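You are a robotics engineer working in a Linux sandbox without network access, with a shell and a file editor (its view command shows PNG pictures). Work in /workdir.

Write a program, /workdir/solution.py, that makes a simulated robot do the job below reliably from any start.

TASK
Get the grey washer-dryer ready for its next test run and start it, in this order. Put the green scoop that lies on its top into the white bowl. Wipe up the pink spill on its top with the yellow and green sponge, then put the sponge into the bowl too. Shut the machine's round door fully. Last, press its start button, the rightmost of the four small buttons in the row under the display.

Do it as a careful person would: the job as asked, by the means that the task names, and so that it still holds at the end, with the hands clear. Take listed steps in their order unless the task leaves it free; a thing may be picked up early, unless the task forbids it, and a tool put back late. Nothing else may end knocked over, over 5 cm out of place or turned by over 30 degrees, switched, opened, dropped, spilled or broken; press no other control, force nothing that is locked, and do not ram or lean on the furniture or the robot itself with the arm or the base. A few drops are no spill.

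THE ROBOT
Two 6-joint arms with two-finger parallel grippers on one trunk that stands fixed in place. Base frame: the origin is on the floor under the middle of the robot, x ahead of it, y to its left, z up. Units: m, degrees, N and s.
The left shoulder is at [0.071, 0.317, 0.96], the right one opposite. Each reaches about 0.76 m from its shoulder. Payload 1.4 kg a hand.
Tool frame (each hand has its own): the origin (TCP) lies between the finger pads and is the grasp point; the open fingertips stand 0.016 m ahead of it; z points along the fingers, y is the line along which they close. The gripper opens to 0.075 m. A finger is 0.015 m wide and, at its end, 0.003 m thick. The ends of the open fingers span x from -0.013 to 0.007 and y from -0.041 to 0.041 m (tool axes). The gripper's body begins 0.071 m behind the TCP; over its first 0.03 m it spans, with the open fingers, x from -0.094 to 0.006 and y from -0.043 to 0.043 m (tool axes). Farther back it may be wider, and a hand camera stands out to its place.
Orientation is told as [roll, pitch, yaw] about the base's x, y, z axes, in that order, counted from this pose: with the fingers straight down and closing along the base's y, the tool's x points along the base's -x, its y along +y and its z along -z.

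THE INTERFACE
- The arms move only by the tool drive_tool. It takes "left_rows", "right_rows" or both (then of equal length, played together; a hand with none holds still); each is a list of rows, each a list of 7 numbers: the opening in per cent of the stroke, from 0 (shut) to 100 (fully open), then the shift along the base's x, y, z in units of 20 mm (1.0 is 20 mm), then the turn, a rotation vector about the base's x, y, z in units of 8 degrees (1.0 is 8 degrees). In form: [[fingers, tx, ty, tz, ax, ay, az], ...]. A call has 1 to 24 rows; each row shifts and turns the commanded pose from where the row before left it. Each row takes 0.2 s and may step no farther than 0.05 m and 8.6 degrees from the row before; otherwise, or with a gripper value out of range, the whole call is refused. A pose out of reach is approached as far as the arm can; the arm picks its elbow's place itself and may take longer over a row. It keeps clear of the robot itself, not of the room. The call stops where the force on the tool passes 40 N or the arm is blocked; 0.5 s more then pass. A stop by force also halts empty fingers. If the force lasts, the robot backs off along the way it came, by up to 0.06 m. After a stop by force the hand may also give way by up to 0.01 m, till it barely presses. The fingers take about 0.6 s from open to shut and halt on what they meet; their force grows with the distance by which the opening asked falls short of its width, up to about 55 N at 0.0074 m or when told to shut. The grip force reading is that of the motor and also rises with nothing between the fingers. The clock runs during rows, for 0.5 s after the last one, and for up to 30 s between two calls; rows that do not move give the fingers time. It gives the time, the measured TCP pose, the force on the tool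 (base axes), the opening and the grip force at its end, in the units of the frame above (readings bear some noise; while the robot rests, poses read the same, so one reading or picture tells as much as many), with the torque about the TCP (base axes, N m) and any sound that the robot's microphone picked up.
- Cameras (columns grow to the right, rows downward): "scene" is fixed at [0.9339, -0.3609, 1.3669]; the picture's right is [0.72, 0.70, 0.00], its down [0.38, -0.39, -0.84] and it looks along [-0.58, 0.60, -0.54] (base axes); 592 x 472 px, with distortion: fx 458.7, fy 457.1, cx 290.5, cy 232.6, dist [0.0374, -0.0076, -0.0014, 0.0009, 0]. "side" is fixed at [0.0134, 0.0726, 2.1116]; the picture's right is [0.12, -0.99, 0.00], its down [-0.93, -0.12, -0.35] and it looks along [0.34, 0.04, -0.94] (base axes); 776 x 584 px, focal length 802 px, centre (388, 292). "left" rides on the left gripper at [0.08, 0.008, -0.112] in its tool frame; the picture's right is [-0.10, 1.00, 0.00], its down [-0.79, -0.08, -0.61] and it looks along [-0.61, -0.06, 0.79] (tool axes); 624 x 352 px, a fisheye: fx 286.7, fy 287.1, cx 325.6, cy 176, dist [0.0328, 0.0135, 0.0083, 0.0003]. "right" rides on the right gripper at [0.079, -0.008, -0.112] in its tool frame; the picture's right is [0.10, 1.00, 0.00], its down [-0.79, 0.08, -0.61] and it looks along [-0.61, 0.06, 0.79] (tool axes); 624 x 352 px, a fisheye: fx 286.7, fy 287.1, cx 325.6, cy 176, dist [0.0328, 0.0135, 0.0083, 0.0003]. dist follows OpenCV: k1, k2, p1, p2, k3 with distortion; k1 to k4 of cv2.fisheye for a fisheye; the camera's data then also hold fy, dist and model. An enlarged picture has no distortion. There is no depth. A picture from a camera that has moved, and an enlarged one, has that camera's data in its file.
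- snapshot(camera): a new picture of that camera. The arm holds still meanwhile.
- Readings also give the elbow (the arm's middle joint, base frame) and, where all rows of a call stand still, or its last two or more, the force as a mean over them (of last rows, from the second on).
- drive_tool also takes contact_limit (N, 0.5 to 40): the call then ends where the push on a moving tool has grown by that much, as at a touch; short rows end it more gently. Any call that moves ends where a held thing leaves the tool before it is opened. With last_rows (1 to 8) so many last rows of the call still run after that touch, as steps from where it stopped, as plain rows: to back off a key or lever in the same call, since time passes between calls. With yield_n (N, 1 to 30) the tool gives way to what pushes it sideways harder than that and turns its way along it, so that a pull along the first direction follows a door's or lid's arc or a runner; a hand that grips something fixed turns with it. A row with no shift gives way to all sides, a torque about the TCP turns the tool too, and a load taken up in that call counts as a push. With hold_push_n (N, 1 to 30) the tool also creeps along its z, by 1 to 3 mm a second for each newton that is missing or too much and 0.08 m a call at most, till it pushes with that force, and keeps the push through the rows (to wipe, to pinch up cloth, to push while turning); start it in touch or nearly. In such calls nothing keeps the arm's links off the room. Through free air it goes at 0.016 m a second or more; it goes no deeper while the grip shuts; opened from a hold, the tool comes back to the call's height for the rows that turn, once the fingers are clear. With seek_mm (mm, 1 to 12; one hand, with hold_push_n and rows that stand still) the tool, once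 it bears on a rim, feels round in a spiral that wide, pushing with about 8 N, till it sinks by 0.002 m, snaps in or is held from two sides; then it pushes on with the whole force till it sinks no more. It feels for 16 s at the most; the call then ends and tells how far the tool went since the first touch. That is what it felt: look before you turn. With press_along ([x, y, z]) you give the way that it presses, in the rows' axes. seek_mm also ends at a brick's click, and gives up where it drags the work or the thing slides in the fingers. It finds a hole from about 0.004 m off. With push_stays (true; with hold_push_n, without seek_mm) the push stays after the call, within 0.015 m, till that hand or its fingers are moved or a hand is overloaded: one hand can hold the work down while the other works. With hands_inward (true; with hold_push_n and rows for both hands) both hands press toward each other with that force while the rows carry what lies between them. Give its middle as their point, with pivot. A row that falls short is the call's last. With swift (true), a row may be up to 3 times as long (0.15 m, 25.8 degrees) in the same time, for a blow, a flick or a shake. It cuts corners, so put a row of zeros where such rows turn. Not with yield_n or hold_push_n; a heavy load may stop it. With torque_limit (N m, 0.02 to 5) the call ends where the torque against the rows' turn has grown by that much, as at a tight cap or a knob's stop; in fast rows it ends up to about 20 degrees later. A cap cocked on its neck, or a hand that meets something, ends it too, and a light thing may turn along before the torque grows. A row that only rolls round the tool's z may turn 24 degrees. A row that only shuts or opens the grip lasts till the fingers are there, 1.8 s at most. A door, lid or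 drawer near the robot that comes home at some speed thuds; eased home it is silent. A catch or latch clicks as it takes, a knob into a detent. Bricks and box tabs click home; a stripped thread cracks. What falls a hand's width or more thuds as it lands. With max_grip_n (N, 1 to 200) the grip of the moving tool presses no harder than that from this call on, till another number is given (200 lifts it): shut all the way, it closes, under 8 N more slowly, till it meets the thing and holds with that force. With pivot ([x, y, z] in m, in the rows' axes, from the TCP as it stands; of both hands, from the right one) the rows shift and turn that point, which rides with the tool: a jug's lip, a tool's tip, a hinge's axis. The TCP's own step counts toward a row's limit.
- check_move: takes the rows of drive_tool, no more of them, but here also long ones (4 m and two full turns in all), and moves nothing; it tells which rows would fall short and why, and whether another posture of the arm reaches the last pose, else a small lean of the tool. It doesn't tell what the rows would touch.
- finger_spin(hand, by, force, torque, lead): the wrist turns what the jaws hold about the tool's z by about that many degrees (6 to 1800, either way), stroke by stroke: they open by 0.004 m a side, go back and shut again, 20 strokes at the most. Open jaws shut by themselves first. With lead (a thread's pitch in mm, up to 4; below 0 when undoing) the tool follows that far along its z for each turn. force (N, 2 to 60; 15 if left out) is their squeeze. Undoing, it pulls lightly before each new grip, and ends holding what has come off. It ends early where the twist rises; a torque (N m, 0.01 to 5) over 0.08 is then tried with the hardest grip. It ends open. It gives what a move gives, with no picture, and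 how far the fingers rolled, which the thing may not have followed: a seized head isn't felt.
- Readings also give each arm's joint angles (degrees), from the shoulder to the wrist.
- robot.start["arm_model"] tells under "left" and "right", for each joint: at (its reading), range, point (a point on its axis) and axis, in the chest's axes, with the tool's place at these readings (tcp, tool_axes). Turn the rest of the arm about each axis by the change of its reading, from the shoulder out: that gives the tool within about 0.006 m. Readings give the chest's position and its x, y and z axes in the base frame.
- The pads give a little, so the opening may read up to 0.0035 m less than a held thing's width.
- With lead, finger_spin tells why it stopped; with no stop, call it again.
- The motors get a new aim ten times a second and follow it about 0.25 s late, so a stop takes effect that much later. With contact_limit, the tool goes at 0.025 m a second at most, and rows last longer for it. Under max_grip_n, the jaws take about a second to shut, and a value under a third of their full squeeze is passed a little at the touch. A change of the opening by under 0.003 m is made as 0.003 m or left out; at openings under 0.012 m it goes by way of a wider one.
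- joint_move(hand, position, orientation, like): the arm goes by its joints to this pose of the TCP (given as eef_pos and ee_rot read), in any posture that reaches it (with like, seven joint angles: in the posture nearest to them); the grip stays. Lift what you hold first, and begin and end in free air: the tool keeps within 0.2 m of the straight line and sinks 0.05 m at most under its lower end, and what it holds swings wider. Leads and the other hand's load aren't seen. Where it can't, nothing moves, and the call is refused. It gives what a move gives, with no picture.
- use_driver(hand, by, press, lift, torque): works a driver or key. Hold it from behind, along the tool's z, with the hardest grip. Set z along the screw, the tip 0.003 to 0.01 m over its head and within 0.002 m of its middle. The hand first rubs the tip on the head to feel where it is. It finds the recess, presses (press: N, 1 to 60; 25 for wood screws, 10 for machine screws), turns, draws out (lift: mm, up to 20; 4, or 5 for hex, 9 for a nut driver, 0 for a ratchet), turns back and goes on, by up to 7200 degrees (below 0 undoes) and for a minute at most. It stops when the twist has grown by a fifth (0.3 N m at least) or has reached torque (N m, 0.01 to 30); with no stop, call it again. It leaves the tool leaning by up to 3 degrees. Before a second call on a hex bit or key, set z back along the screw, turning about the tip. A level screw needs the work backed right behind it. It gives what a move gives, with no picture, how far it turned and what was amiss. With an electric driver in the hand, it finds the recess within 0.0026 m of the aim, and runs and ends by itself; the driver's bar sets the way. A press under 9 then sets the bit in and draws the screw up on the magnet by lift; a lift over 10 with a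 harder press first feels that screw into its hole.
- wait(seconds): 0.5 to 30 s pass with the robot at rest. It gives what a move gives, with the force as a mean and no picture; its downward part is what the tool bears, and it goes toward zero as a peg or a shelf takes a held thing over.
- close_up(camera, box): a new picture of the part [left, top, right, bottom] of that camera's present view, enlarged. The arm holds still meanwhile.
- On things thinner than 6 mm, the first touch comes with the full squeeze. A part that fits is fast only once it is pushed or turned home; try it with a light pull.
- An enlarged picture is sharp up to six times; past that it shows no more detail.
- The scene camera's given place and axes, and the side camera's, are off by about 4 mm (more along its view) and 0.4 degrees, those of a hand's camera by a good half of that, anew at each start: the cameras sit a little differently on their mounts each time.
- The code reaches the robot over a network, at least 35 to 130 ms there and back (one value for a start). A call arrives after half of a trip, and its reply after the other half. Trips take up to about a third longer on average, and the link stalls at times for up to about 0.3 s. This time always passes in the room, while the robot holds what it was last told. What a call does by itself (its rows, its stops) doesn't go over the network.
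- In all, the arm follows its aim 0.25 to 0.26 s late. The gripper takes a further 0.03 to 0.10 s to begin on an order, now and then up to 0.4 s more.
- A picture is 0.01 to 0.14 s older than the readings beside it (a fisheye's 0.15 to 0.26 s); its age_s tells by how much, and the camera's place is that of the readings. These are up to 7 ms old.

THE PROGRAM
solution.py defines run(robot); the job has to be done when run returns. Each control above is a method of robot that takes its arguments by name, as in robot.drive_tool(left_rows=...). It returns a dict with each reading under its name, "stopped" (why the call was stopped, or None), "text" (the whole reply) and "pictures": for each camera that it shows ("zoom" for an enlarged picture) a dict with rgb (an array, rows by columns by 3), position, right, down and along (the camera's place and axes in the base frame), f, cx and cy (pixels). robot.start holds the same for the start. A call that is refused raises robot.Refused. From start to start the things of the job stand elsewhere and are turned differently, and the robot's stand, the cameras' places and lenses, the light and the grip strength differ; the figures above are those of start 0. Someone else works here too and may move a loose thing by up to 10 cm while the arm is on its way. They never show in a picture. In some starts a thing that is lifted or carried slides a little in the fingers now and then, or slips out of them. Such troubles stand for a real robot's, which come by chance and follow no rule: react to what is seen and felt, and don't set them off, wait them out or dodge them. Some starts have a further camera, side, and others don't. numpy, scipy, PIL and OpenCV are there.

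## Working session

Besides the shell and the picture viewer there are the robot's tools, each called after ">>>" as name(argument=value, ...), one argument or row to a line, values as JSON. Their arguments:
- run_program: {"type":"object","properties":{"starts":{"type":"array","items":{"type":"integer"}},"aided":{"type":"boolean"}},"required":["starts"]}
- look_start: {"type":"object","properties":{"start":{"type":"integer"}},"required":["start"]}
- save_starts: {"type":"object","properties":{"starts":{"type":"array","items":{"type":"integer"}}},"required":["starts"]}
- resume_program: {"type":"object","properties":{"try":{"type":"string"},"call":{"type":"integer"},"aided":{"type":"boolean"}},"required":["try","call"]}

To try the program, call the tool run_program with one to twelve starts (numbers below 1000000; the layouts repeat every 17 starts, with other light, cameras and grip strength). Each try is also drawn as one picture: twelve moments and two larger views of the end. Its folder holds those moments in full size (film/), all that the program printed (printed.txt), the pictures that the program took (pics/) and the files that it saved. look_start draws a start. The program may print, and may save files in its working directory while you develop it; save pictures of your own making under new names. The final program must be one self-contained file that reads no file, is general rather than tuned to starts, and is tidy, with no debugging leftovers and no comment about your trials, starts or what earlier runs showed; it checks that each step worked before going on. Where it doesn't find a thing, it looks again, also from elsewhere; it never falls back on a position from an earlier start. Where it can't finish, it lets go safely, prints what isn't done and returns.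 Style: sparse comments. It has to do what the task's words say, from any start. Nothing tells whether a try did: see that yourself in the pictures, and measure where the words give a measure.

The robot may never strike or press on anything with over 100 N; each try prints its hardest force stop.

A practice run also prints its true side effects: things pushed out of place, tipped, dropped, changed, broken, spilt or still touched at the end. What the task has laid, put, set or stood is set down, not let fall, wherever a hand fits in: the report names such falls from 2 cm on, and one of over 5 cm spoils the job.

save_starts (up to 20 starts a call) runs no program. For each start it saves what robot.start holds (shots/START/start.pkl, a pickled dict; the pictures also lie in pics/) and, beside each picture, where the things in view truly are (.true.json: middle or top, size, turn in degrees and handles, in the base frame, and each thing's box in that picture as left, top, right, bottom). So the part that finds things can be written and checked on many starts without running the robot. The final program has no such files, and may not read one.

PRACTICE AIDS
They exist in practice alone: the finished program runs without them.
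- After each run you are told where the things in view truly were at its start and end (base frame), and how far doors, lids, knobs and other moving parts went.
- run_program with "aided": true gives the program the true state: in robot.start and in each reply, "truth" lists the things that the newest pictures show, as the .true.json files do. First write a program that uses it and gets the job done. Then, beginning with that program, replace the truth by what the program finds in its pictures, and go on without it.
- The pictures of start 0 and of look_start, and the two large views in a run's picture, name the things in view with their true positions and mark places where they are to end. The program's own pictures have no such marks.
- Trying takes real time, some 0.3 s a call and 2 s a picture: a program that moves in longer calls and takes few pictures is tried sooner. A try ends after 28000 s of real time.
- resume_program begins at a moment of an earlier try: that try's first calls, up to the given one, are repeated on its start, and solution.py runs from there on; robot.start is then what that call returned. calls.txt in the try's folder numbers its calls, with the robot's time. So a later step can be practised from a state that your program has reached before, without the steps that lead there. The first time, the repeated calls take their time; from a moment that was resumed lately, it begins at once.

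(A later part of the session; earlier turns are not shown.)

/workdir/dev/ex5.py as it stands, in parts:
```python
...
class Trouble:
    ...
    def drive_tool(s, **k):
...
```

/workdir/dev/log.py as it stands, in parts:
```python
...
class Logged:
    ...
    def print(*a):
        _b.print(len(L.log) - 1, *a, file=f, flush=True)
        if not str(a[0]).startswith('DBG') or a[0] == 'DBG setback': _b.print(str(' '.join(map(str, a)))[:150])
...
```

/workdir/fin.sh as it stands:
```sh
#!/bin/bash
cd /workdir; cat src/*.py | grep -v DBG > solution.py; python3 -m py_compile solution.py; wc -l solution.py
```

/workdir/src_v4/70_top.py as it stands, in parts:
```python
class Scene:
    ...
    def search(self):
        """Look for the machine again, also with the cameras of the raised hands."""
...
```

```bash
cd /workdir && cat src/80_front.py src/90_run.py
```

```text
class Door:
    """The round door; its own frame is at its middle, with x away from the hinge and y into the machine."""

    HINGE, RADIUS, RING, FACE = (-0.202, -0.0125, -0.3), 0.2, 0.169, -0.022

    def __init__(self, machine):
        self.machine = machine

    def frame(self, angle):
        return self.machine.T @ pose(self.HINGE, euler("z", -angle)) @ pose([self.RADIUS, 0, 0])

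    def distance(self, points, angle):
        local = apply(inv(self.frame(angle)), points)
        round_part = np.stack([np.hypot(local[..., 0], local[..., 2]), local[..., 1]], -1)
        return np.minimum(box_distance(round_part, [-1, self.FACE], [self.RADIUS, 0.07]),
                          box_distance(local, [0.18, -0.03, -0.075], [0.235, 0, 0.075]))

    def evidence(self, views, angles):
        """For each angle, how much of the dark ring's outline the pictures show there."""
        spokes = ring(1.0, 0.0, 60)[:, [0, 2, 1]]
        frames, total = self.frame(angles), 0
        middle = apply(frames, self.RING * spokes + [0, -0.007, 0])
        radial, axial = spokes @ frames[:, :3, :3].swapaxes(1, 2), frames[:, None, :3, 1]
        for view in views:
            sight = apply(inv(self.machine.T), np.linspace(middle, 0.4 * middle + 0.6 * view.T[:3, 3], 40))
            clear = box_distance(sight, [-0.31, 0, -1], [0.31, TOP_SIZE, 0.01]).min(0) > 0
            across = unit(np.cross(np.cross(radial, axial), middle - view.T[:3, 3]))
            half = np.hypot(0.028 * (across * radial).sum(-1), 0.016 * (across * axial).sum(-1))[..., None]
            for sign in (1, -1):
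                inner, outer = (view.project(middle + sign * across * (half + d)) for d in (-0.007, 0.007))
                step = np.maximum(np.log((view.at(outer)[..., 0] + 8) / (view.at(inner)[..., 0] + 8)) - 0.1, 0)
                total = total + (step / (step + 0.2) * clear * view.shows(inner) * view.shows(outer)).sum(1)
        return total


class Panel:
    """The row of four buttons under the lit display."""

    PITCH, MIDDLE = 0.034, (-0.003, -0.0025, -0.068)

    def __init__(self, machine):
        self.machine = machine
        self.buttons = apply(machine.T, self.MIDDLE + lattice(self.PITCH * np.arange(-1.5, 2), [0], [0]))
        self.seen = None

    def flat(self, view, xs, zs):
        points = self.machine.point(xs, self.MIDDLE[1], zs[:, None])
        pixels = view.project(points)
        return view.at(pixels), view.shows(pixels)

    def find_row(self, view):
        """The four buttons' pixels from left to right, or None."""
        step = 0.0005
        xs, zs = np.arange(-0.16, 0.16, step), np.arange(-0.15, 0.01, step)
        colour, shown = self.flat(view, xs, zs)
        grey = cv2.GaussianBlur(np.log(colour.mean(-1) + 8), (0, 0), 1.0)
        yellow = chroma(colour)[..., 1]
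        digits = shown & (yellow > 0.35) & (grey - ndimage.minimum_filter(grey, 15) > 0.8)
        raised = grey - ndimage.grey_opening(ndimage.grey_closing(grey, 5), (1, 75))
        for level in (0.25, 0.18, 0.33):
            mask = ndimage.binary_opening(shown & (raised > level) & (yellow < 0.25), np.ones((7, 21)))
            labels, keys = ndimage.label(mask)[0], []
            for label, (rows, columns) in enumerate(ndimage.find_objects(labels), 1):
                if 0.016 < step * (columns.stop - columns.start) < 0.033 and step * (rows.stop - rows.start) < 0.017:
                    keys.append([xs[0], zs[0]] + step * np.argwhere(labels == label).mean(0)[::-1])
            for row in map(np.array, itertools.combinations(sorted(keys, key=lambda key: key[0])[:14], 4)):
                gaps = np.diff(row, axis=0)
                above = (abs(xs - row[:, 0].mean()) < 0.045) & (abs(zs - row[:, 1].mean() - 0.023) < 0.012)[:, None]
                if (abs(gaps - gaps.mean(0)).max() < 0.003 and np.linalg.norm(gaps.mean(0) - [self.PITCH, 0]) < 0.008
                        and (digits & above).sum() > 100):
                    return view.project(self.machine.point(row[:, 0], self.MIDDLE[1], row[:, 1]))
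        return None

    def lamp_lit(self, view):
        """Whether the lamp at the start button's right shines."""
        near = np.arange(-0.0035, 0.0036, 0.0005)
        green = self.flat(view, self.MIDDLE[0] + 1.5 * self.PITCH + 0.0175 + near, self.MIDDLE[2] + 2 * near)[0][..., 1]
        print('DBG lamp', round(green.max() / np.median(green), 1))
        return green.max() > 1.9 * np.median(green)

    def counting(self, views):
        """Whether the display's figures change between pictures taken from one place."""
        xs, zs = self.MIDDLE[0] + np.arange(-0.042, 0.042, 0.0005), self.MIDDLE[2] + np.arange(0.012, 0.036, 0.0005)
        glow = np.array([cv2.GaussianBlur(self.flat(view, xs, zs)[0][..., 1], (0, 0), 1.5) for view in views])
        glow /= np.percentile(glow, 97, axis=(1, 2), keepdims=True)
        print('DBG counting', np.ptp(glow, axis=0).max().round(2), (np.ptp(glow, axis=0) > 0.3).sum())
        return (np.ptp(glow, axis=0) > 0.3).sum() > 40

    def align(self, view, pivot, spread, _reach):
        self.seen = self.find_row(view)
        if self.seen is None:
            return np.zeros(6), np.zeros((6, 6)), 0
        root, mount = np.linalg.cholesky(spread), inv(pivot) @ view.T

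        def residuals(x):
            return np.r_[(view.project(self.buttons, nudged(pivot, root @ x) @ mount) - self.seen).ravel() / 0.4, x]

        result = least_squares(residuals, np.zeros(6))
        slope = result.jac[:8] @ inv(root)
        return root @ result.x, slope.T @ slope, 100


class FrontWork:
    """The right arm's part: the door and the start button."""

    def __init__(self, scene):
        self.scene, self.arm, self.machine = scene, scene.arms["right"], scene.machine
        self.door, self.panel = Door(self.machine), Panel(self.machine)
        self.inward = self.machine.T[:3, 1]
        self.heading = np.degrees(np.arctan2(self.inward[1], self.inward[0]))
        self.angle, self.margin = 0, 0
        self.hand, self.firmness = hand_balls(0), 6

    def limb(self, options, balls):
        """The hand, the wrist and the forearm as balls: their middles and radii."""
        joints = self.arm.chain.skeleton(self.arm.chain.joints(options))
        links = [np.linspace(joints[:, i], joints[:, i + 1], n, axis=1) for i, n in ((1, 9), (2, 3))]
        return np.concatenate([apply(options, balls[:, :3]), *links], 1), np.r_[balls[:, 3], [0.04] * 12]

    def room_at_stand(self, options):
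        """The robot keeps clear of its own stand by its readings, so these count here."""
        points, radii = self.limb(self.arm.nominal(options), self.hand[self.hand[:, 3] > 0])
        plate = box_distance(points, [-0.1, -0.44, 0.79], [0.17, 0.44, 0.87])
        trunk = np.linalg.norm(points[..., :2], axis=-1) - 0.09
        return (np.minimum(plate, trunk) - radii).min(1)

    def room(self, options, angle, fingertips=False):
        """Clearance of the arm and the hand from the door, the machine and the robot's stand."""
        points, radii = self.limb(options, self.hand[(self.hand[:, 2] < -0.025) | fingertips])
        cabinet = box_distance(apply(inv(self.machine.T), points), [-0.3, -0.01, -1], [1.2, TOP_SIZE, 0])
        gaps = np.minimum(self.door.distance(points, angle), cabinet) - radii
        return np.minimum(gaps.min(1), self.room_at_stand(options))

    def trouble(self, options, angle):
        return self.arm.strain(options) + (short_of(self.room(options, angle), 0.02) / 0.003) ** 2

    def route(self, start, goal, depth=3):
        """Poses that lead to goal, with the more room the farther they lie from its ends."""
        way = self.arm.straight(start, goal)
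        room, steps = self.room(way, self.angle, True), np.arange(len(way))
        wanted = np.minimum(np.minimum(room[0] + 0.002 * steps, room[-1] + 0.002 * steps[::-1]), 0.04)
        if depth == 0 or (room - wanted).min() > -0.006:
            return [goal]
        tight = way[(room - wanted).argmin()]

        def cost(options):
            lack = short_of(self.room(options, self.angle, True), 0.045)
            return apart(options, tight, 0.03, 15) + self.arm.strain(options) + (lack / 0.004) ** 2

        via = refine(cost, tight, 0.025, 8)[0]
        return self.route(start, via, depth - 1) + self.route(via, goal, depth - 1)

    def travel(self, goal):
        self.arm.move(self.route(self.arm.T, goal))

    def pointing(self, point, lean):
        return pose(point, tool_axes(self.heading, lean)) @ pose(-FINGERTIP)

    def door_angle(self):
        """The widest angle at which the pictures may show the door."""
        angles = np.arange(0.0, 100)
        reach = apply(self.door.frame(angles[::20]), lattice([-0.22, 0.25], [0], [-0.22, 0.22])).reshape(-1, 3)
        for shift in ([0, 0, 0], [0, 0.07, 0.04], [0, 0.14, 0.07]):
            self.travel(shifted(self.arm.home, shift))
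            evidence = self.door.evidence(self.scene.enlarged(reach) + [self.arm.look(self.machine.align)], angles)
            peaks = (evidence == ndimage.maximum_filter1d(evidence, 15)) & (evidence > max(0.75 * evidence.max(), 25))
            print('DBG door', angles[peaks], evidence[peaks].round(1))
            if peaks.any():
                return angles[peaks].max()
        raise Failed("the door is not to be found")

    def swing(self, angles):
        """Poses that keep the fingertips on the door's ring, near its free edge, through the angles."""
        spot = euler("y", -42) @ [Door.RING - 0.005, Door.FACE, 0]
        T, way = self.pointing(apply(self.door.frame(0), spot), 75), []
        for angle in angles[::-1]:
            point, last = apply(self.door.frame(angle), spot), T

            def touching(options):
                return pose(point, options[..., :3, :3]) @ pose(-FINGERTIP)

            def cost(options):
                return apart(options, last, 1, 8) + self.trouble(touching(options), angle)

            T = touching(refine(cost, last, 0, 6)[0])
            if way and self.room_at_stand(T[None]) < 0.007:
                break
            way.append(T)
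        return way[::-1]

    def push_home(self):
        """Creep inward until the door resists, or a little beyond the latch's click."""
        arm, reach = self.arm, 0.06
        idle = np.clip(-arm.force @ self.inward, 0, 8)
        while reach > 0 and -arm.force @ self.inward < idle + (6 if arm.clicks else 18):
            arm.drive([shifted(arm.aim, 0.004 * self.inward)])
            print('DBG push', apply(inv(self.machine.T) @ arm.T, FINGERTIP).round(4), (arm.force @ self.machine.T[:3, :3]).round(1))
            reach = min(reach - 0.004, 0.018) if arm.clicks else reach - 0.004

    def recover(self):
        wish = shifted(self.arm.T, -0.04 * self.inward)

        def cost(options):
            return apart(options, wish, 0.005, 8) + self.trouble(options, 0)

        self.arm.move([refine(cost, wish, 0.004, 4)[0]], pace=0.01)

    def shut_door(self):
        arm = self.arm
        arm.grip(0, max_grip_n=15)
        self.margin += 11
        self.angle = self.door_angle()
        way = self.swing(np.arange(min(self.angle + self.margin, 50), 2.5, -3))
        self.travel(way[0])
        arm.move(way, pace=0.01)
        self.push_home()
        self.recover()
        if not arm.clicks and self.door_angle() > 1:
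            raise Failed("the door did not latch")
        self.angle = 0

    def at_button(self, T, right, gap, up):
        """Poses turned like T, with the fingertips that far from the start button."""
        point = self.panel.buttons[3] + self.machine.T[:3, :3] @ [right, -gap, up]
        return pose(point, T[..., :3, :3]) @ pose(-FINGERTIP)

    def look_at_panel(self, T, right, gap, heights):
        for height in heights:
            place = self.at_button(T, right, gap, height)
            self.travel(place)
            self.arm.settle(place, 0.003)
            view = self.arm.look(self.panel.align)
            print('DBG panel', self.panel.seen is not None, apply(inv(self.machine.T) @ self.arm.T, FINGERTIP).round(4), self.arm.offset(self.arm.reading).round(4))
            if self.panel.seen is not None:
                return view
        raise Failed("the row of buttons is not to be seen")

    def running(self, T):
        """A running machine counts down with its lamp lit; a paused one blinks, and its display stands still."""
        place, views = self.look_at_panel(T, 0.012, 0.035, (0.018, 0.026)).T, []
        for _ in range(3):
            self.scene.robot.wait(seconds=1.2)
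            views.append(snapshot(self.scene.robot, "right"))
            views[-1].T = place
        return self.panel.counting(views) and all(map(self.panel.lamp_lit, views))

    def press_start(self):
        arm, square = self.arm, self.pointing(self.panel.buttons[3], 82)

        def cost(options):
            near, far = self.at_button(options, 0, 0, 0), self.at_button(options, 0, 0.05, 0.025)
            return apart(options, square, 1, 10) + self.trouble(near, 0) + self.trouble(far, 0)

        T = refine(cost, square, 0, 6)[0]
        self.look_at_panel(T, 0.012, 0.05, (0.025, 0.04, 0.01, 0.055))
        if self.running(T):
            return
        self.look_at_panel(T, 0, 0.03, (0.016, 0.024))
        self.look_at_panel(T, 0, 0.018, (0.014, 0.02))
        arm.move([self.at_button(T, 0, 0.01, -0.002)], pace=0.005)
        arm.settle(self.at_button(T, 0, 0.01, -0.002), 0.0015)
        self.firmness += 4
        print('DBG tap from', apply(inv(self.machine.T) @ arm.T, FINGERTIP).round(4), (arm.force @ self.machine.T[:3, :3]).round(1))
        arm.tap(self.inward, 0.036, self.firmness)
        print('DBG tap to', apply(inv(self.machine.T) @ arm.T, FINGERTIP).round(4))
        if not self.running(T):
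            raise Failed("the machine did not start")

    def withdraw(self):
        self.recover()
        self.travel(self.arm.home)


def persist(work, step, times):
    for left in reversed(range(times)):
        try:
            if left < times - 1:
                work.recover()
            return step()
        except Exception as setback:
            if not left:
                raise
            print(f"Trying again: {setback}")
            print('DBG trace', not isinstance(setback, Failed) and __import__('traceback').format_exc())


def run(robot):
    to_do = ["scoop into the bowl", "wipe up the spill", "sponge into the bowl", "shut the door", "press start"]
    work = None
    try:
        scene = Scene(robot)
        top, front = TopWork(scene), FrontWork(scene)
        steps = [(top, lambda: top.put_away(top.scoop), 7),
                 (top, top.wipe, 9),
                 (top, lambda: top.put_away(top.sponge), 6),
                 (front, front.shut_door, 3),
                 (front, front.press_start, 4)]
        for worker, step, times in steps:
            if work not in (None, worker):
                persist(work, work.withdraw, 3)
            work = worker
            persist(work, step, times)
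            to_do.pop(0)
    except Exception as reason:
        print(f"Not done: {', '.join(to_do)} ({reason}).")
    try:
        if work:
            persist(work, work.withdraw, 3)
    except Exception as reason:
        print(f"The hand is not clear ({reason}).")
```

```bash
cd /workdir && cut -c1-230 runs/023_start205/calls.txt | tail -90
```

```text
114 169.5 s drive_tool
115 169.6 s snapshot
116 169.8 s snapshot
117 169.9 s close_up
118 170.0 s close_up
119 174.7 s drive_tool
120 176.2 s drive_tool
121 178.4 s drive_tool
122 183.4 s drive_tool
123 183.5 s snapshot
124 183.6 s close_up
125 183.7 s close_up
126 190.1 s drive_tool
127 191.1 s drive_tool
128 197.5 s drive_tool
129 198.7 s drive_tool
130 198.8 s close_up
131 198.9 s close_up
132 199.0 s snapshot
133 205.2 s drive_tool
134 208.8 s drive_tool
135 214.2 s drive_tool
136 218.2 s drive_tool
137 219.3 s drive_tool
138 220.5 s drive_tool
139 221.7 s drive_tool
140 222.9 s drive_tool
141 224.1 s drive_tool
142 225.2 s drive_tool
143 226.4 s drive_tool
144 227.6 s drive_tool
145 228.8 s drive_tool
146 229.9 s drive_tool
147 231.1 s drive_tool
148 232.3 s drive_tool
149 233.3 s drive_tool
150 236.3 s drive_tool
151 238.1 s drive_tool
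152 243.5 s drive_tool
153 246.9 s drive_tool
154 247.0 s close_up
155 247.1 s close_up
156 247.2 s snapshot
157 253.1 s drive_tool
158 256.5 s drive_tool
159 261.8 s drive_tool
160 263.0 s drive_tool
161 264.2 s drive_tool
162 265.4 s drive_tool
163 266.6 s drive_tool
164 267.7 s drive_tool
165 268.9 s drive_tool
166 270.1 s drive_tool
167 273.1 s drive_tool
168 275.9 s drive_tool
169 277.1 s drive_tool
170 278.0 s drive_tool
171 278.1 s snapshot
172 279.7 s drive_tool
173 280.9 s drive_tool
174 280.9 s snapshot
175 282.9 s wait
176 282.9 s snapshot
177 284.7 s wait
178 284.8 s snapshot
179 286.6 s wait
180 286.7 s snapshot
181 287.9 s drive_tool
182 288.9 s drive_tool
183 288.9 s snapshot
184 290.3 s drive_tool
185 291.2 s drive_tool
186 291.3 s snapshot
187 293.8 s drive_tool
188 294.8 s drive_tool
189 297.5 s drive_tool
190 299.3 s drive_tool
191 300.9 s drive_tool
192 302.0 s drive_tool
193 303.2 s drive_tool
194 303.3 s snapshot
195 305.2 s wait
196 305.3 s snapshot
197 307.1 s wait
198 307.1 s snapshot
199 308.9 s wait
200 309.0 s snapshot
201 313.1 s drive_tool
202 318.5 s drive_tool
203 321.9 s drive_tool
```

```bash
cd /workdir && cat src/50_arm.py
```

```text
def polyline(corners, step):
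    corners = np.asarray(corners, float)
    pieces = [np.linspace(a, b, int(np.linalg.norm(b - a) / step) + 1, endpoint=False)
              for a, b in zip(corners, corners[1:])]
    return np.vstack(pieces + [corners[-1:]])


def both_fingers(points, width):
    return [(np.asarray(points) + [0, width / 2, 0]) * [1, sign, 1] for sign in (1, -1)]


def hand_parts(width):
    """The fingers and the gripper's body as convex point sets in the tool frame."""
    tip = lattice([-0.007, 0.007], [0, 0.003], [0.017])
    waist = lattice([-0.032, 0.007], [0, 0.008], [-0.011])
    root = lattice([-0.075, 0.007], [0, 0.024], [-0.048, -0.065])
    body = lattice([-0.1, 0.007], [-0.043 - width / 4, 0.043 + width / 4], [-0.06, -0.085])
    return both_fingers(np.vstack([tip, waist]), width) + both_fingers(np.vstack([waist, root]), width) + [body]


def hand_balls(width):
    """The whole hand with its camera as rows of x, y, z and radius."""
    inner = polyline([[0.007, 0, -0.03], [0.007, 0, 0.016], [-0.008, 0, 0.016], [-0.05, 0, -0.03]], 0.008)
    outer = polyline([[0.007, 0.023, -0.05], [0.007, 0.008, -0.011], [0.007, 0.003, 0.016], [-0.008, 0.003, 0.016],
                      [-0.055, 0.016, -0.035], [-0.098, 0.023, -0.052]], 0.01)
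    half = max(0.043, width / 2 + 0.023) - 0.005
    rails = [polyline([[0.002, y, z], [-0.095, y, z], [-0.095, -y, z], [0.002, -y, z], [0.002, y, z]], 0.012)
             for y, z in ((half, -0.063), (0.038, -0.078), (0.038, -0.094))]
    groups = [(np.vstack(both_fingers(np.vstack([inner, outer]), width)), 0.0), (np.vstack(rails), 0.006),
              (polyline([[-0.044, 0, -0.1], [-0.044, 0, -0.19]], 0.02), 0.031),
              (polyline([[-0.01, 0, -0.122], [0.075, 0, -0.122]], 0.008), 0.007),
              (lattice([0.087], [-0.008, 0.008], [-0.122]), 0.017)]
    return np.vstack([np.c_[points, np.full(len(points), radius)] for points, radius in groups])


def camera_mount(view, width):
    """The camera's pose in the tool frame, corrected by where it sees the fingers' outline."""
    edges = [([0.006, 0.0032, 0.0125], [0.006, 0.0072, -0.0095], [0, 1, 0], 8),
             ([0.006, 0.0092, -0.0155], [0.006, 0.0212, -0.0455], [0, 1, 0], 12),
             ([-0.010, 0, 0.0105], [-0.048, 0, -0.0295], [0, -1, 0], 12),
             ([0.005, 0.0010, 0.0165], [0.005, 0.0020, 0.0165], [0, 0, 1], 6)]
    points = np.vstack([np.linspace(a, b, n) for a, b, _, n in edges])
    along = np.vstack([[unit(np.subtract(b, a))] * n for a, b, _, n in edges])
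    outward = np.vstack([[out] * n for _, _, out, n in edges])

    def dark_inside(inner, outer):
        step = np.maximum(np.log((outer + 8) / (inner + 8)).max(-1), 0)
        return step / (step + 0.25)

    mirrored = [np.vstack(both_fingers(*pair)) for pair in ((points, width), (along, 0), (outward, 0))]
    return nudged(view.T, align(view, *mirrored, dark_inside, view.T, spread_of(0.0025, 0.25), 16)[0])


class Arm:
    """One arm. Poses are where the hand truly is; aim and reading are in the motors' own terms."""

    ROW = np.repeat([0.02, np.radians(8)], 3)

    def __init__(self, robot, side):
        start = robot.start
        self.robot, self.side = robot, side
        self.chain = Chain(start["arm_model"][side], pose(start["chest position"], np.array(start["chest axes"]).T))
        self.note(start)
        self.aim, self.opening = self.reading, self.width
        self.home, self.clicks = self.reading, 0
        self.held, self.in_hand = None, None
        view = View(start["pictures"][side])
        view.T = inv(self.reading) @ view.T
        self.mount = camera_mount(view, self.width)
        # The reading's error: an offset in each joint, and a twist in the base frame.
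        self.error = np.zeros(12)
        self.spread = np.diag(np.r_[0.7, 0.7, 0.7, 2, 2, 2, [0.007] * 3, [0.015] * 3] ** 2)

    def note(self, reply):
        axes = euler("xyz", *reply[self.side + "_ee_rot"]) @ np.diag([-1.0, 1, -1])
        self.reading = pose(reply[self.side + "_eef_pos"], axes)
        self.width = reply[self.side + "_width"]
        self.force = np.array(reply[self.side + "_contact_force"])

    def error_basis(self, T):
        moved = self.chain.tool(self.chain.joints(T) + np.vstack([np.zeros(6), np.eye(6)]))
        return np.c_[np.transpose([twist_between(moved[0], M) for M in moved[1:]]), np.eye(6)]

    def offset(self, T):
        return self.error_basis(T) @ self.error

    @property
    def T(self):
        return nudged(self.reading, self.offset(self.reading))

    def nominal(self, T):
        offset = self.offset(T.reshape(-1, 4, 4)[0])
        return pose(T[..., :3, 3] - offset[:3], Rotation.from_rotvec(-offset[3:]).as_matrix() @ T[..., :3, :3])

    def slack(self, T):
        return self.chain.slack(self.nominal(T))

    def strain(self, options):
        slack = self.slack(options)
        return (short_of(slack, 12) / 5) ** 2 + 20 * short_of(slack, 5) + 4000 * self.chain.overreach(options)

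    def own_pixels(self, view):
        parts = hand_parts(self.width) + ([apply(self.in_hand, p) for p in self.held.parts] if self.held else [])
        return hull_mask(view, [apply(view.T @ inv(self.mount), part) for part in parts], 3)

    def body_parts(self):
        joints = self.chain.skeleton(self.chain.joints(self.reading))
        cube = lattice(*[[-0.04, 0.04]] * 3)
        links = [np.vstack([a + cube, b + cube]) for a, b in zip(joints, joints[1:])]
        return links + [apply(self.T, part) for part in hand_parts(self.width)]

    def locate(self, view, match):
        """Place a hand picture by match, which aligns it with known edges, and learn the error from it."""
        view.T = self.T @ self.mount
        view.hidden = self.own_pixels(view) | (view.rgb.max(-1) < 6)
        self.spread[6:, 6:] += spread_of(0.0012, 0.25)
        H = self.error_basis(self.reading)
        expected = H @ self.spread @ H.T
        reach = int(np.clip(1000 * np.sqrt(expected.diagonal().max()), 14, 45))
        twist, information, count = match(view, self.T, expected, reach)
        if count >= 25:
            gain = self.spread @ H.T @ inv(expected)
            self.error = self.error + gain @ twist
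            self.spread = self.spread - gain @ (expected - inv(inv(expected) + information)) @ gain.T
            view.T = self.T @ self.mount
        return view

    def look(self, match):
        return self.locate(snapshot(self.robot, self.side), match)

    def drive(self, aims, rest=2, **options):
        """Command a list of closely spaced poses."""
        aims = aims + (aims or [self.aim])[-1:] * rest
        fingers = float(np.clip(100 * self.opening / STROKE, 0, 100))
        for first in range(0, len(aims), 24):
            part = [self.aim, *aims[first:first + 24]]
            rows = [[fingers, *map(float, twist_between(a, b) / self.ROW)] for a, b in zip(part, part[1:])]
            reply = self.robot.drive_tool(**{self.side + "_rows": rows}, **options)
            self.note(reply)
            self.clicks += "click" in (reply.get("heard") or "")
            fell_short = "out of reach" in reply["text"]
            self.aim = self.reading if reply["stopped"] or fell_short else part[-1]
            if reply["stopped"] and "contact_limit" not in options:
                raise Failed(reply["stopped"])
            if fell_short and apart(self.reading, part[-1], 0.025, 10) > 1:
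                raise Failed(f"the {self.side} arm fell short")

    def between(self, start, goal, pace):
        """Poses on the joints' straight way from start to goal, about pace apart."""
        a, b = self.chain.joints(start), self.chain.joints(goal)
        count = int(max(np.linalg.norm((goal - start)[:3, 3]), 0.006 * np.linalg.norm(b - a)) / pace) + 1
        return list(self.chain.tool(np.linspace(a, b, count + 1)[1:]))

    def straight(self, start, goal):
        """Where the hand passes on that way."""
        way = self.between(self.nominal(start), self.nominal(goal), 0.015)
        return np.array([start] + [nudged(T, self.offset(T)) for T in way])

    def move(self, poses, pace=0.025, **options):
        aims = [self.aim]
        for T in map(self.nominal, poses):
            if self.chain.slack(T) < -3 or self.chain.overreach(T) > 0.004:
                raise Failed(f"the {self.side} arm cannot reach far enough")
            aims += self.between(aims[-1], T, pace)
        self.drive(aims[1:], **options)

    def slide(self, T, rest=2):
        """Move the command by what the hand lacks of T, which cancels the lag of the soft joints."""
        lack = twist_between(self.T, T)
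        count = int(3 * np.linalg.norm(lack / self.ROW)) + 1
        self.drive([nudged(self.aim, lack * (i + 1) / count) for i in range(count)], rest)

    def settle(self, T, within=0.002):
        for _ in range(4):
            lack = twist_between(self.T, T)
            if np.linalg.norm(lack[:3]) < within:
                break
            self.slide(nudged(self.T, 0.85 * lack), rest=1)

    def tap(self, direction, reach, newtons):
        """Press and come off in one call: a key that is held near its switching point may act twice."""
        way = [shifted(self.aim, depth * direction) for depth in np.arange(0.003, reach, 0.003)]
        back = [shifted(way[-1], -0.018 * direction), shifted(way[-1], 0.012 * UP - 0.03 * direction)]
        self.drive(way + back, rest=0, contact_limit=newtons, last_rows=len(back))

    def grip(self, opening, **options):
        self.opening = opening
        self.drive([], rest=6, **options)
```

```bash
cd /workdir && cat > dev/mont.py <<'EOF'
import sys, glob, os
from PIL import Image, ImageDraw
run=sys.argv[1]
ds=sorted(glob.glob(f'/workdir/runs/{run}_start*'))
W,H=468,264
M=Image.new('RGB',(W*4,H*3))
for i,d in enumerate(ds):
    f=sorted(glob.glob(d+'/pics/*_right.png'))[-1]
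    im=Image.open(f).convert('RGB').resize((W,H),Image.LANCZOS)
    ImageDraw.Draw(im).text((4,4),os.path.basename(d)+' '+os.path.basename(f),fill=(255,0,0))
    M.paste(im,((i%4)*W,(i//4)*H))
M.save(f'/workdir/dev/mont_{run}_panel.png')
EOF
python3 dev/mont.py 023; ls runs/023_start201/film
```

```text
00_0s.png
01_23s.png
02_42s.png
03_53s.png
04_76s.png
05_93s.png
06_113s.png
07_143s.png
08_176s.png
09_205s.png
10_241s.png
11_276s.png
```

View /workdir/dev/mont_023_panel.png

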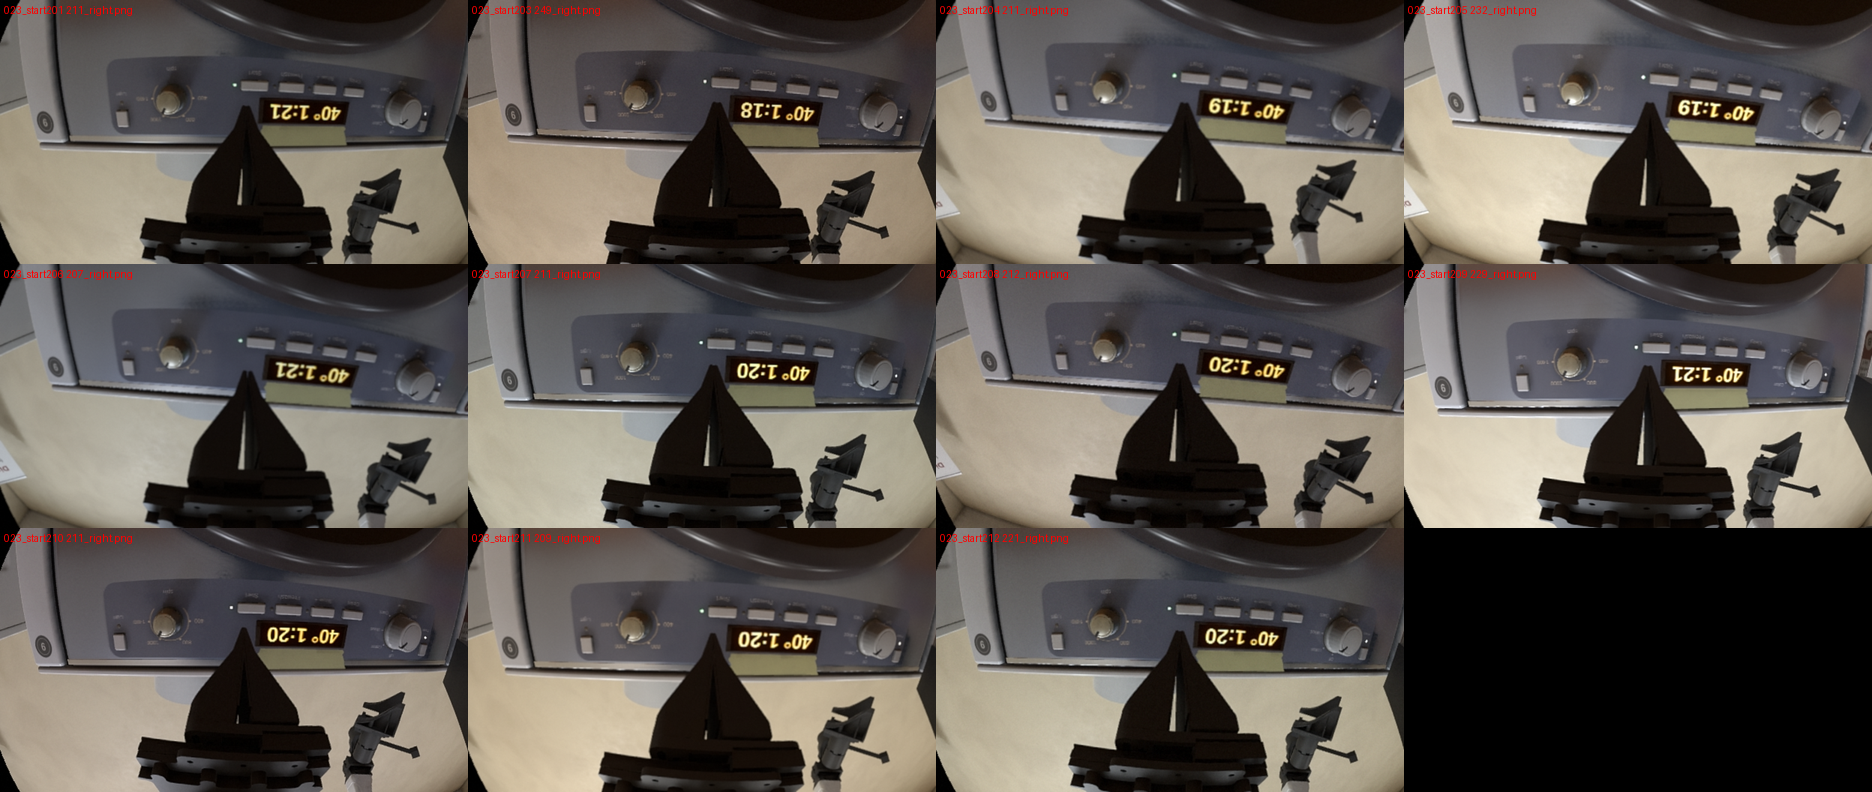

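View /workdir/runs/023_start205/film.png

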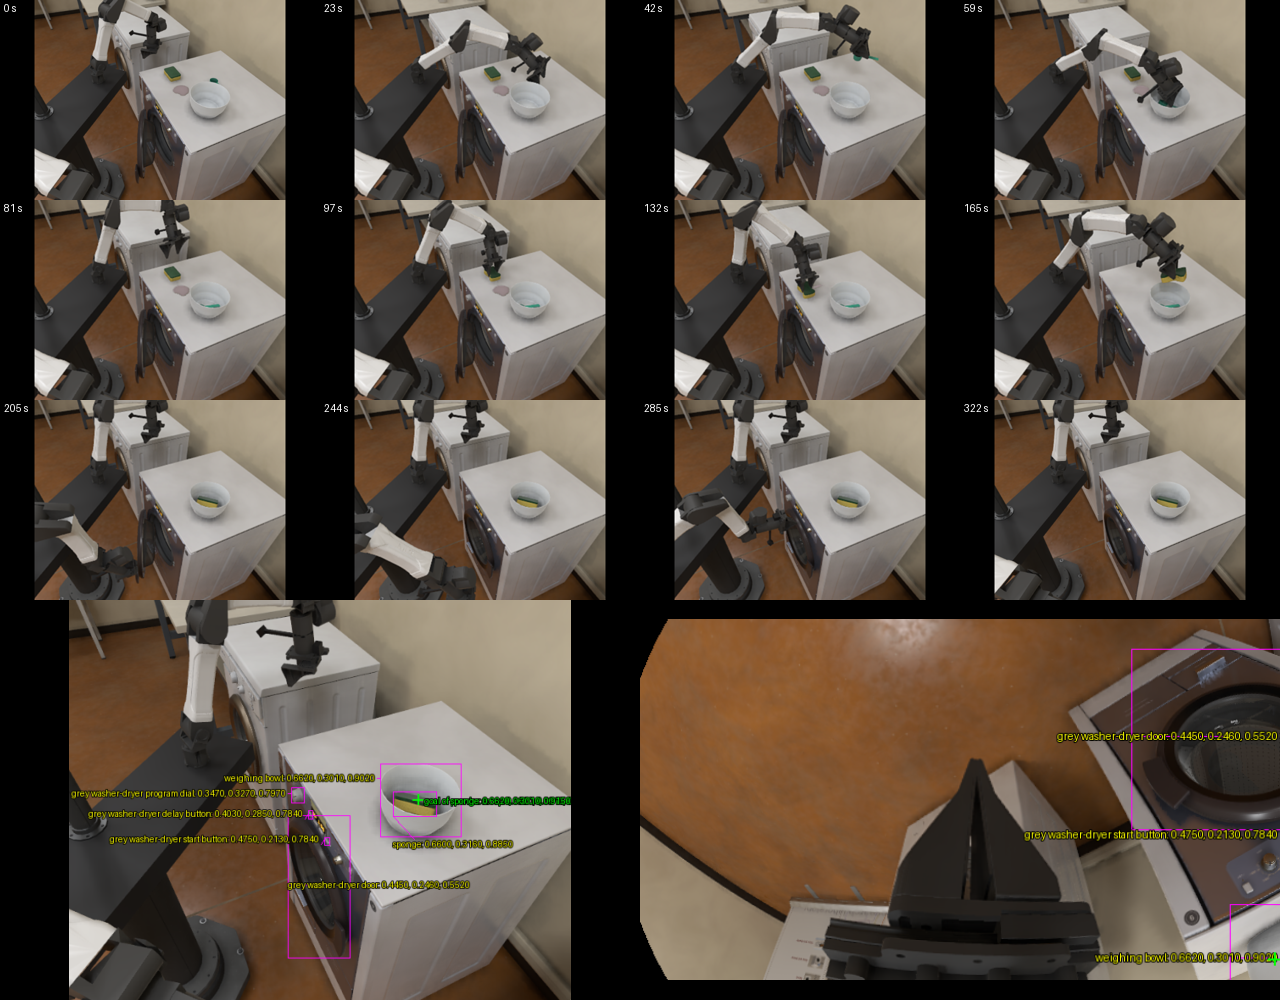

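```bash
cd /workdir && cat > solution.py <<'EOF'
import numpy as np
def run(robot):
    inward=np.array([0.707,0.707,0]); along=np.array([0.707,-0.707,0])
    def show(r):
        f=np.array(r['right_contact_force']); p=np.array(r['right_eef_pos'])
        print(round(r['time'],1), 'pos', round(p@along,4), round(p@inward,4), p[2], 'rot', r['right_ee_rot'], 'F', round(f@along,1), round(f@inward,1), f[2], '|F|', round(np.linalg.norm(f),1), r.get('heard'), r.get('stopped'), r['right_joint angles'])
    show(robot.start)
    for i in range(14):
        r=robot.drive_tool(right_rows=[[0,*(0.2*inward),0,0,0],[0]*7,[0]*7])
        show(r)
        if r['stopped']: break
EOF
```

```text
(no output)
```

>>> resume_program(
  try="023_start205",
  call=136,
)

```text
start 205: the program ran to its end; ended at 235 s after 14 calls; force stops 1, the hardest at 40 N; side effects: washer b door is still touched; picture: runs/024_start205/film.png
truly, at the start (base frame, m): powder scoop middle [0.687, 0.474, 0.866], turned -45.0 degrees; weighing bowl middle [0.662, 0.301, 0.902], turned -45.0 degrees; sponge middle [0.429, 0.492, 0.868]; grey washer-dryer door middle [0.373, 0.192, 0.552], turned to 25.0 degrees (shut 0.0, open 135.0); grey washer-dryer start button middle [0.475, 0.213, 0.784], slid to -0.0 (shut 0.0, open 0.002); grey washer-dryer program dial middle [0.347, 0.327, 0.797], turned to 45.0 degrees (shut 0.0, open 315.0); grey washer-dryer delay button middle [0.403, 0.285, 0.784], slid to -0.0 (shut 0.0, open 0.002); slim washer temperature dial middle [-0.113, 0.846, 0.762], turned to 30.0 degrees (shut -90.0, open 90.0); grey washer-dryer rinse plus button middle [0.427, 0.261, 0.784], slid to -0.0 (shut 0.0, open 0.002); masking tape strip middle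 [0.436, 0.254, 0.831], turned -45.0 degrees
truly, at the end (base frame, m): powder scoop middle [0.663, 0.287, 0.867], turned 29.0 degrees; weighing bowl middle [0.662, 0.301, 0.902], turned -45.0 degrees; sponge middle [0.66, 0.316, 0.885]; grey washer-dryer door middle [0.445, 0.246, 0.552], turned to -0.0 degrees (shut 0.0, open 135.0); grey washer-dryer start button middle [0.475, 0.213, 0.784], slid to -0.0 (shut 0.0, open 0.002); grey washer-dryer spin dial middle [0.522, 0.157, 0.796], turned to 30.0 degrees (shut -90.0, open 90.0); grey washer-dryer prewash button middle [0.451, 0.237, 0.784], slid to -0.0 (shut 0.0, open 0.002); grey washer-dryer drum light button middle [0.562, 0.126, 0.814], slid to -0.0 (shut 0.0, open 0.002); grey washer-dryer rinse plus button middle [0.427, 0.261, 0.784], slid to -0.0 (shut 0.0, open 0.002); grey washer-dryer delay button middle [0.403, 0.285, 0.784], slid to -0.0 (shut 0.0, open 0.002); masking tape strip middle [0.436, 0.254, 0.831], turned -45.0 degrees; grey washer-dryer program dial middle [0.347, 0.327, 0.797], turned to 45.0 degrees (shut 0.0, open 315.0); grey washer-dryer power button middle [0.315, 0.373, 0.817], slid to -0.0 (shut 0.0, open 0.002)
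truly, parts that move: grey washer-dryer door turns from 0 (shut) to 135 (open) degrees: 25 at the start, -0 to 25 on the way, -0 at the end; grey washer-dryer start button slides from 0 (shut) to 2 (open) mm: -0 at the start, -0 to -0 on the way, -0 at the end; grey washer-dryer program dial turns from 0 (shut) to 315 (open) degrees: 45 at the start, 45 to 45 on the way, 45 at the end; grey washer-dryer delay button slides from 0 (shut) to 2 (open) mm: -0 at the start, -0 to -0 on the way, -0 at the end; slim washer temperature dial turns from -90 (shut) to 90 (open) degrees: 30 at the start, 30 to 30 on the way, 30 at the end; grey washer-dryer rinse plus button slides from 0 (shut) to 2 (open) mm: -0 at the start, -0 to -0 on the way, -0 at the end; grey washer-dryer prewash button slides from 0 (shut) to 2 (open) mm: -0 at the start, -0 to -0 on the way, -0 at the end; grey washer-dryer spin dial turns from -90 (shut) to 90 (open) degrees: 30 at the start, 30 to 30 on the way, 30 at the end
218.2 pos 0.2402 0.4025 0.6589 rot [-5.4, -76.3, 52.3] F -0.4 -2.9 3.7 |F| 4.7 None None [46.4, 81.0, 0.0, 97.0, -74.4, 89.6, -1.4]
219.3 pos 0.2405 0.4067 0.6595 rot [-5.5, -76.5, 52.4] F -1.0 -3.0 2.3 |F| 3.9 None None [46.4, 81.3, 0.0, 95.8, -73.8, 89.6, -1.4]
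220.5 pos 0.241 0.4115 0.66 rot [-5.5, -76.7, 52.4] F -0.1 -2.9 3.8 |F| 4.8 None None [46.3, 81.6, 0.0, 94.5, -72.8, 89.6, -1.4]
221.7 pos 0.241 0.4155 0.6609 rot [-5.6, -76.8, 52.5] F -0.7 -3.1 3.2 |F| 4.5 None None [46.3, 81.9, 0.0, 93.4, -72.2, 89.6, -1.4]
222.9 pos 0.2408 0.4205 0.661 rot [-5.6, -77.0, 52.5] F -0.6 -1.2 1.7 |F| 2.2 None None [46.3, 82.3, 0.0, 91.9, -71.2, 89.6, -1.4]
224.0 pos 0.2409 0.4245 0.6603 rot [-5.7, -77.0, 52.6] F 0.7 -4.2 5.0 |F| 6.6 None None [46.3, 82.8, 0.0, 90.5, -70.4, 89.6, -1.4]
225.2 pos 0.2409 0.4286 0.6609 rot [-5.6, -76.9, 52.5] F 0.3 -2.7 2.6 |F| 3.7 None None [46.3, 82.9, 0.0, 89.4, -69.2, 89.6, -1.4]
226.4 pos 0.2409 0.432 0.6607 rot [-5.6, -76.9, 52.5] F -0.1 -2.5 3.2 |F| 4.0 None None [46.3, 83.2, 0.0, 88.3, -68.5, 89.6, -1.4]
227.6 pos 0.2409 0.4364 0.6614 rot [-5.8, -77.1, 52.6] F -0.8 -3.0 3.4 |F| 4.6 click None [46.3, 83.6, 0.0, 87.0, -67.8, 89.6, -1.4]
228.8 pos 0.2411 0.4409 0.6612 rot [-5.8, -77.1, 52.6] F -0.4 -4.0 3.3 |F| 5.2 None None [46.3, 84.0, 0.0, 85.5, -66.7, 89.6, -1.4]
229.9 pos 0.241 0.4451 0.6617 rot [-5.7, -77.1, 52.6] F -0.7 0.3 -0.3 |F| 0.8 None None [46.2, 84.4, 0.0, 84.1, -65.6, 89.6, -1.4]
231.1 pos 0.2414 0.449 0.6615 rot [-5.8, -77.1, 52.6] F 0.1 -2.7 4.2 |F| 5.0 None None [46.2, 84.7, 0.0, 82.8, -64.7, 89.5, -1.4]
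232.3 pos 0.241 0.45 0.6602 rot [-5.6, -76.8, 52.4] F 0.0 -7.8 5.7 |F| 9.6 None None [46.2, 85.0, 0.0, 82.2, -64.0, 89.5, -1.4]
233.5 pos 0.2409 0.4512 0.6558 rot [-5.2, -76.2, 52.2] F -0.3 -9.3 6.7 |F| 11.5 None None [46.2, 85.6, 0.0, 81.0, -62.9, 89.4, -1.4]
234.5 pos 0.2389 0.452 0.6543 rot [-4.6, -75.9, 52.0] F -0.2 0.9 0.2 |F| 1.0 None stopped in row 3 (right hand): the force on the tool passed its limit at 40 N (the readings are from after the stop); the commanded pose is now the measured one [46.3, 85.8, 0.0, 80.5, -62.3, 89.0, -1.4]
```

```bash
cd /workdir && ./fin.sh && python3 - <<'EOF'
import glob,re,numpy as np
for f in sorted(glob.glob('runs/*/dbg.txt')):
    L=[l for l in open(f) if 'DBG push' in l or re.search(r'\bpush \[',l)]
    if not L: continue
    rows=[]
    for l in L:
        n=re.findall(r'\[([^\]]*)\]',l)
        p=np.array(n[-2].split(),float); F=np.array(n[-1].split(),float)
        rows.append((p[1],F[1]))
    r=np.array(rows)
    print(f[5:-8], ' '.join(f"{1000*d:.1f}/{-ff:.0f}" for d,ff in zip(np.diff(r[:,0]),r[1:,1])))
EOF
```

```text
1514 solution.py
007_start0 3.2/2 2.7/2 3.6/1 3.6/2 3.6/2 2.9/2 3.1/2 3.0/2 2.5/2 2.1/3 3.4/3 2.5/3 0.2/7 0.3/12 16.1/2 3.3/-0 1.8/6
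007_start1 3.0/2 3.8/2 2.9/3 2.3/3 3.5/3 3.1/2 3.4/2 2.7/3 2.8/4 3.8/4 2.9/4 2.9/4 0.8/6 0.7/8 1.2/10 0.3/12 13.1/4 2.2/4 3.5/7
008_start2 3.2/3 3.6/2 2.7/2 4.7/2 1.8/4 3.2/3 2.5/3 3.2/4 2.9/4 26.8/3 3.1/3 2.6/8 1.5/10
008_start3 3.6/2 2.5/3 3.7/3 3.6/2 2.8/2 3.1/3 3.2/2 4.3/1 2.7/3 3.0/3 2.8/2 2.8/3 0.9/5 15.8/6 2.0/4 2.5/6 1.5/8 0.5/16
008_start4 3.1/2 3.4/2 2.7/3 2.6/3 3.6/3 3.6/3 2.5/3 3.4/2 2.8/3 2.9/3 2.3/6 19.7/4 2.7/4 2.4/7 1.5/13
008_start5 2.7/2 4.8/3 3.3/2 3.4/4 2.2/2 3.8/2 1.8/3 1.7/5 18.8/4 3.1/4 1.9/7 0.6/14
008_start6 4.0/2 2.7/2 3.7/2 3.2/2 2.4/4 3.8/2 3.6/3 3.0/2 3.4/2 2.9/2 1.7/2 3.6/3 14.2/4 4.4/3 2.1/5 1.9/7 0.4/13
008_start7 3.1/2 2.7/2 3.1/2 2.4/2 3.9/2 3.9/2 3.3/4 3.3/3 2.9/2 3.0/2 3.3/2 0.3/8 18.8/1 3.4/4 2.5/6 1.3/10
009_start10 2.5/4 3.4/3 3.3/4 2.6/2 3.3/4 3.7/4 3.0/4 2.3/4 3.9/4 2.5/3 1.8/4 8.5/4 2.5/4 3.0/6 1.6/10
009_start11 3.2/1 1.6/2 2.9/3 3.2/3 3.1/3 2.9/2 3.2/4 4.1/2 3.0/3 1.9/3 3.3/3 2.7/3 2.5/4 3.7/3 2.1/3 2.9/3 4.2/3 1.6/4 0.4/13 0.0/4 3.2/5 2.5/7 1.1/19
009_start12 3.0/2 2.8/2 3.3/2 2.4/2 3.7/2 3.1/2 3.0/2 2.8/2 3.1/2 4.2/3 2.8/2 2.2/2 3.1/3 3.0/2 3.1/2 0.7/4 7.5/5 2.0/3 2.8/4 2.3/8
009_start13 3.2/2 3.3/2 3.7/2 2.4/2 3.2/4 3.3/2 3.1/2 2.8/3 3.2/2 3.0/2 2.9/2 3.5/2 2.0/3 2.3/4 11.8/4 2.9/4 2.3/5 1.4/10
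009_start14 3.5/2 3.0/3 2.7/2 3.6/2 3.3/2 3.0/2 3.7/4 3.2/3 2.6/2 3.2/3 2.3/2 2.7/3 18.1/4 3.9/5 2.7/6 0.6/10
009_start16 2.9/2 5.0/2 3.4/2 2.5/3 3.0/2 1.8/3 0.6/6 22.5/5 2.1/4 2.2/5 1.7/9 0.4/15
009_start8 3.7/3 3.2/2 3.3/3 2.6/3 3.9/3 2.4/3 2.7/2 4.3/3 2.4/2 2.8/3 0.3/7 22.4/4 3.5/4 2.5/6 1.1/8 0.4/18
009_start9 3.6/3 2.2/4 3.1/3 4.1/2 2.9/4 2.9/2 3.2/3 2.2/4 3.5/2 0.3/9 12.1/4 3.5/4 2.8/5 1.4/6 1.0/15
010_start10 4.9/2 4.7/3 3.5/3 4.5/2 3.4/3 4.3/4 4.2/1 3.1/4 5.1/4 3.5/2 2.0/6 1.4/8
010_start14 4.4/2 4.8/1 3.3/2 4.9/2 3.7/2 4.0/2 4.1/3 0.3/6
010_start17 4.3/3 4.5/1 4.0/2 3.8/2 6.3/1 3.7/2 3.4/2 3.9/3 0.9/5 1.0/8
010_start4 4.1/3 4.2/3 5.0/2 3.6/3 4.3/4 1.8/8 0.5/18
010_start7 4.7/2 3.8/3 4.7/2 3.5/3 4.4/2 4.6/2 3.5/2 1.8/6 1.3/6
011_start10 3.6/3 4.8/3 4.0/3 2.3/3 3.8/3 5.0/4 5.2/-0 3.1/4 4.5/4 2.3/7 0.9/8
011_start12 4.4/2 4.5/3 3.6/2 4.7/2 4.3/3 4.1/2 4.2/2 3.8/3 3.0/4 0.8/10
011_start18 4.7/4 3.8/5 4.2/2 4.6/3 4.1/4 4.6/3 0.9/7 1.3/9
011_start29 3.8/2 4.4/3 4.0/3 5.6/2 4.7/3 3.6/3 2.6/5 1.0/7
011_start32 4.0/3 3.6/3 3.5/4 5.0/3 3.9/3 4.1/3 3.4/3 2.9/6 1.0/9
011_start46 4.5/2 4.8/2 3.7/1 4.1/3 4.8/3 4.2/3 4.4/3 3.9/3 4.0/2 2.3/5 0.9/7
016_start19 4.1/4 4.1/4 3.5/3 5.5/3 3.5/3 3.8/4 4.1/5 0.8/8 1.4/10
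016_start20 4.2/2 3.7/3 4.5/2 3.6/2 4.4/3 3.8/3 4.9/2 2.9/2 4.7/2 4.1/2 3.6/3 0.9/6
016_start21 3.8/3 3.4/4 4.1/2 3.8/4 3.8/2 5.0/3 4.3/3 3.7/3 3.1/5 1.2/8
016_start22 4.5/1 4.1/2 6.0/3 3.6/2 2.9/3 4.3/2 3.1/3 0.8/6
016_start27 4.1/4 3.8/3 4.0/4 4.0/3 4.4/4 3.4/3 4.1/3 3.6/4 3.9/4 1.9/12
016_start34 4.3/2 4.9/2 3.3/2 3.7/2 4.4/2 4.4/2 3.9/2 4.3/2 3.1/2 2.0/5 0.9/7
018_start34 3.7/2 4.8/2 3.4/2 5.2/4 4.3/1 5.1/1 3.8/2 4.3/2 2.4/4 1.0/6 0.7/9 1.2/10 0.4/12 1.1/14
```

```bash
cd /workdir && cat > solution.py <<'EOF'
import numpy as np
def run(robot):
    inward=np.array([0.707,0.707,0])
    print(robot.start.get('heard'))
    robot.drive_tool(right_rows=[[0,*(-0.4*inward),0,0,0]]*5)
    robot.wait(seconds=5)
EOF
```

```text
(no output)
```

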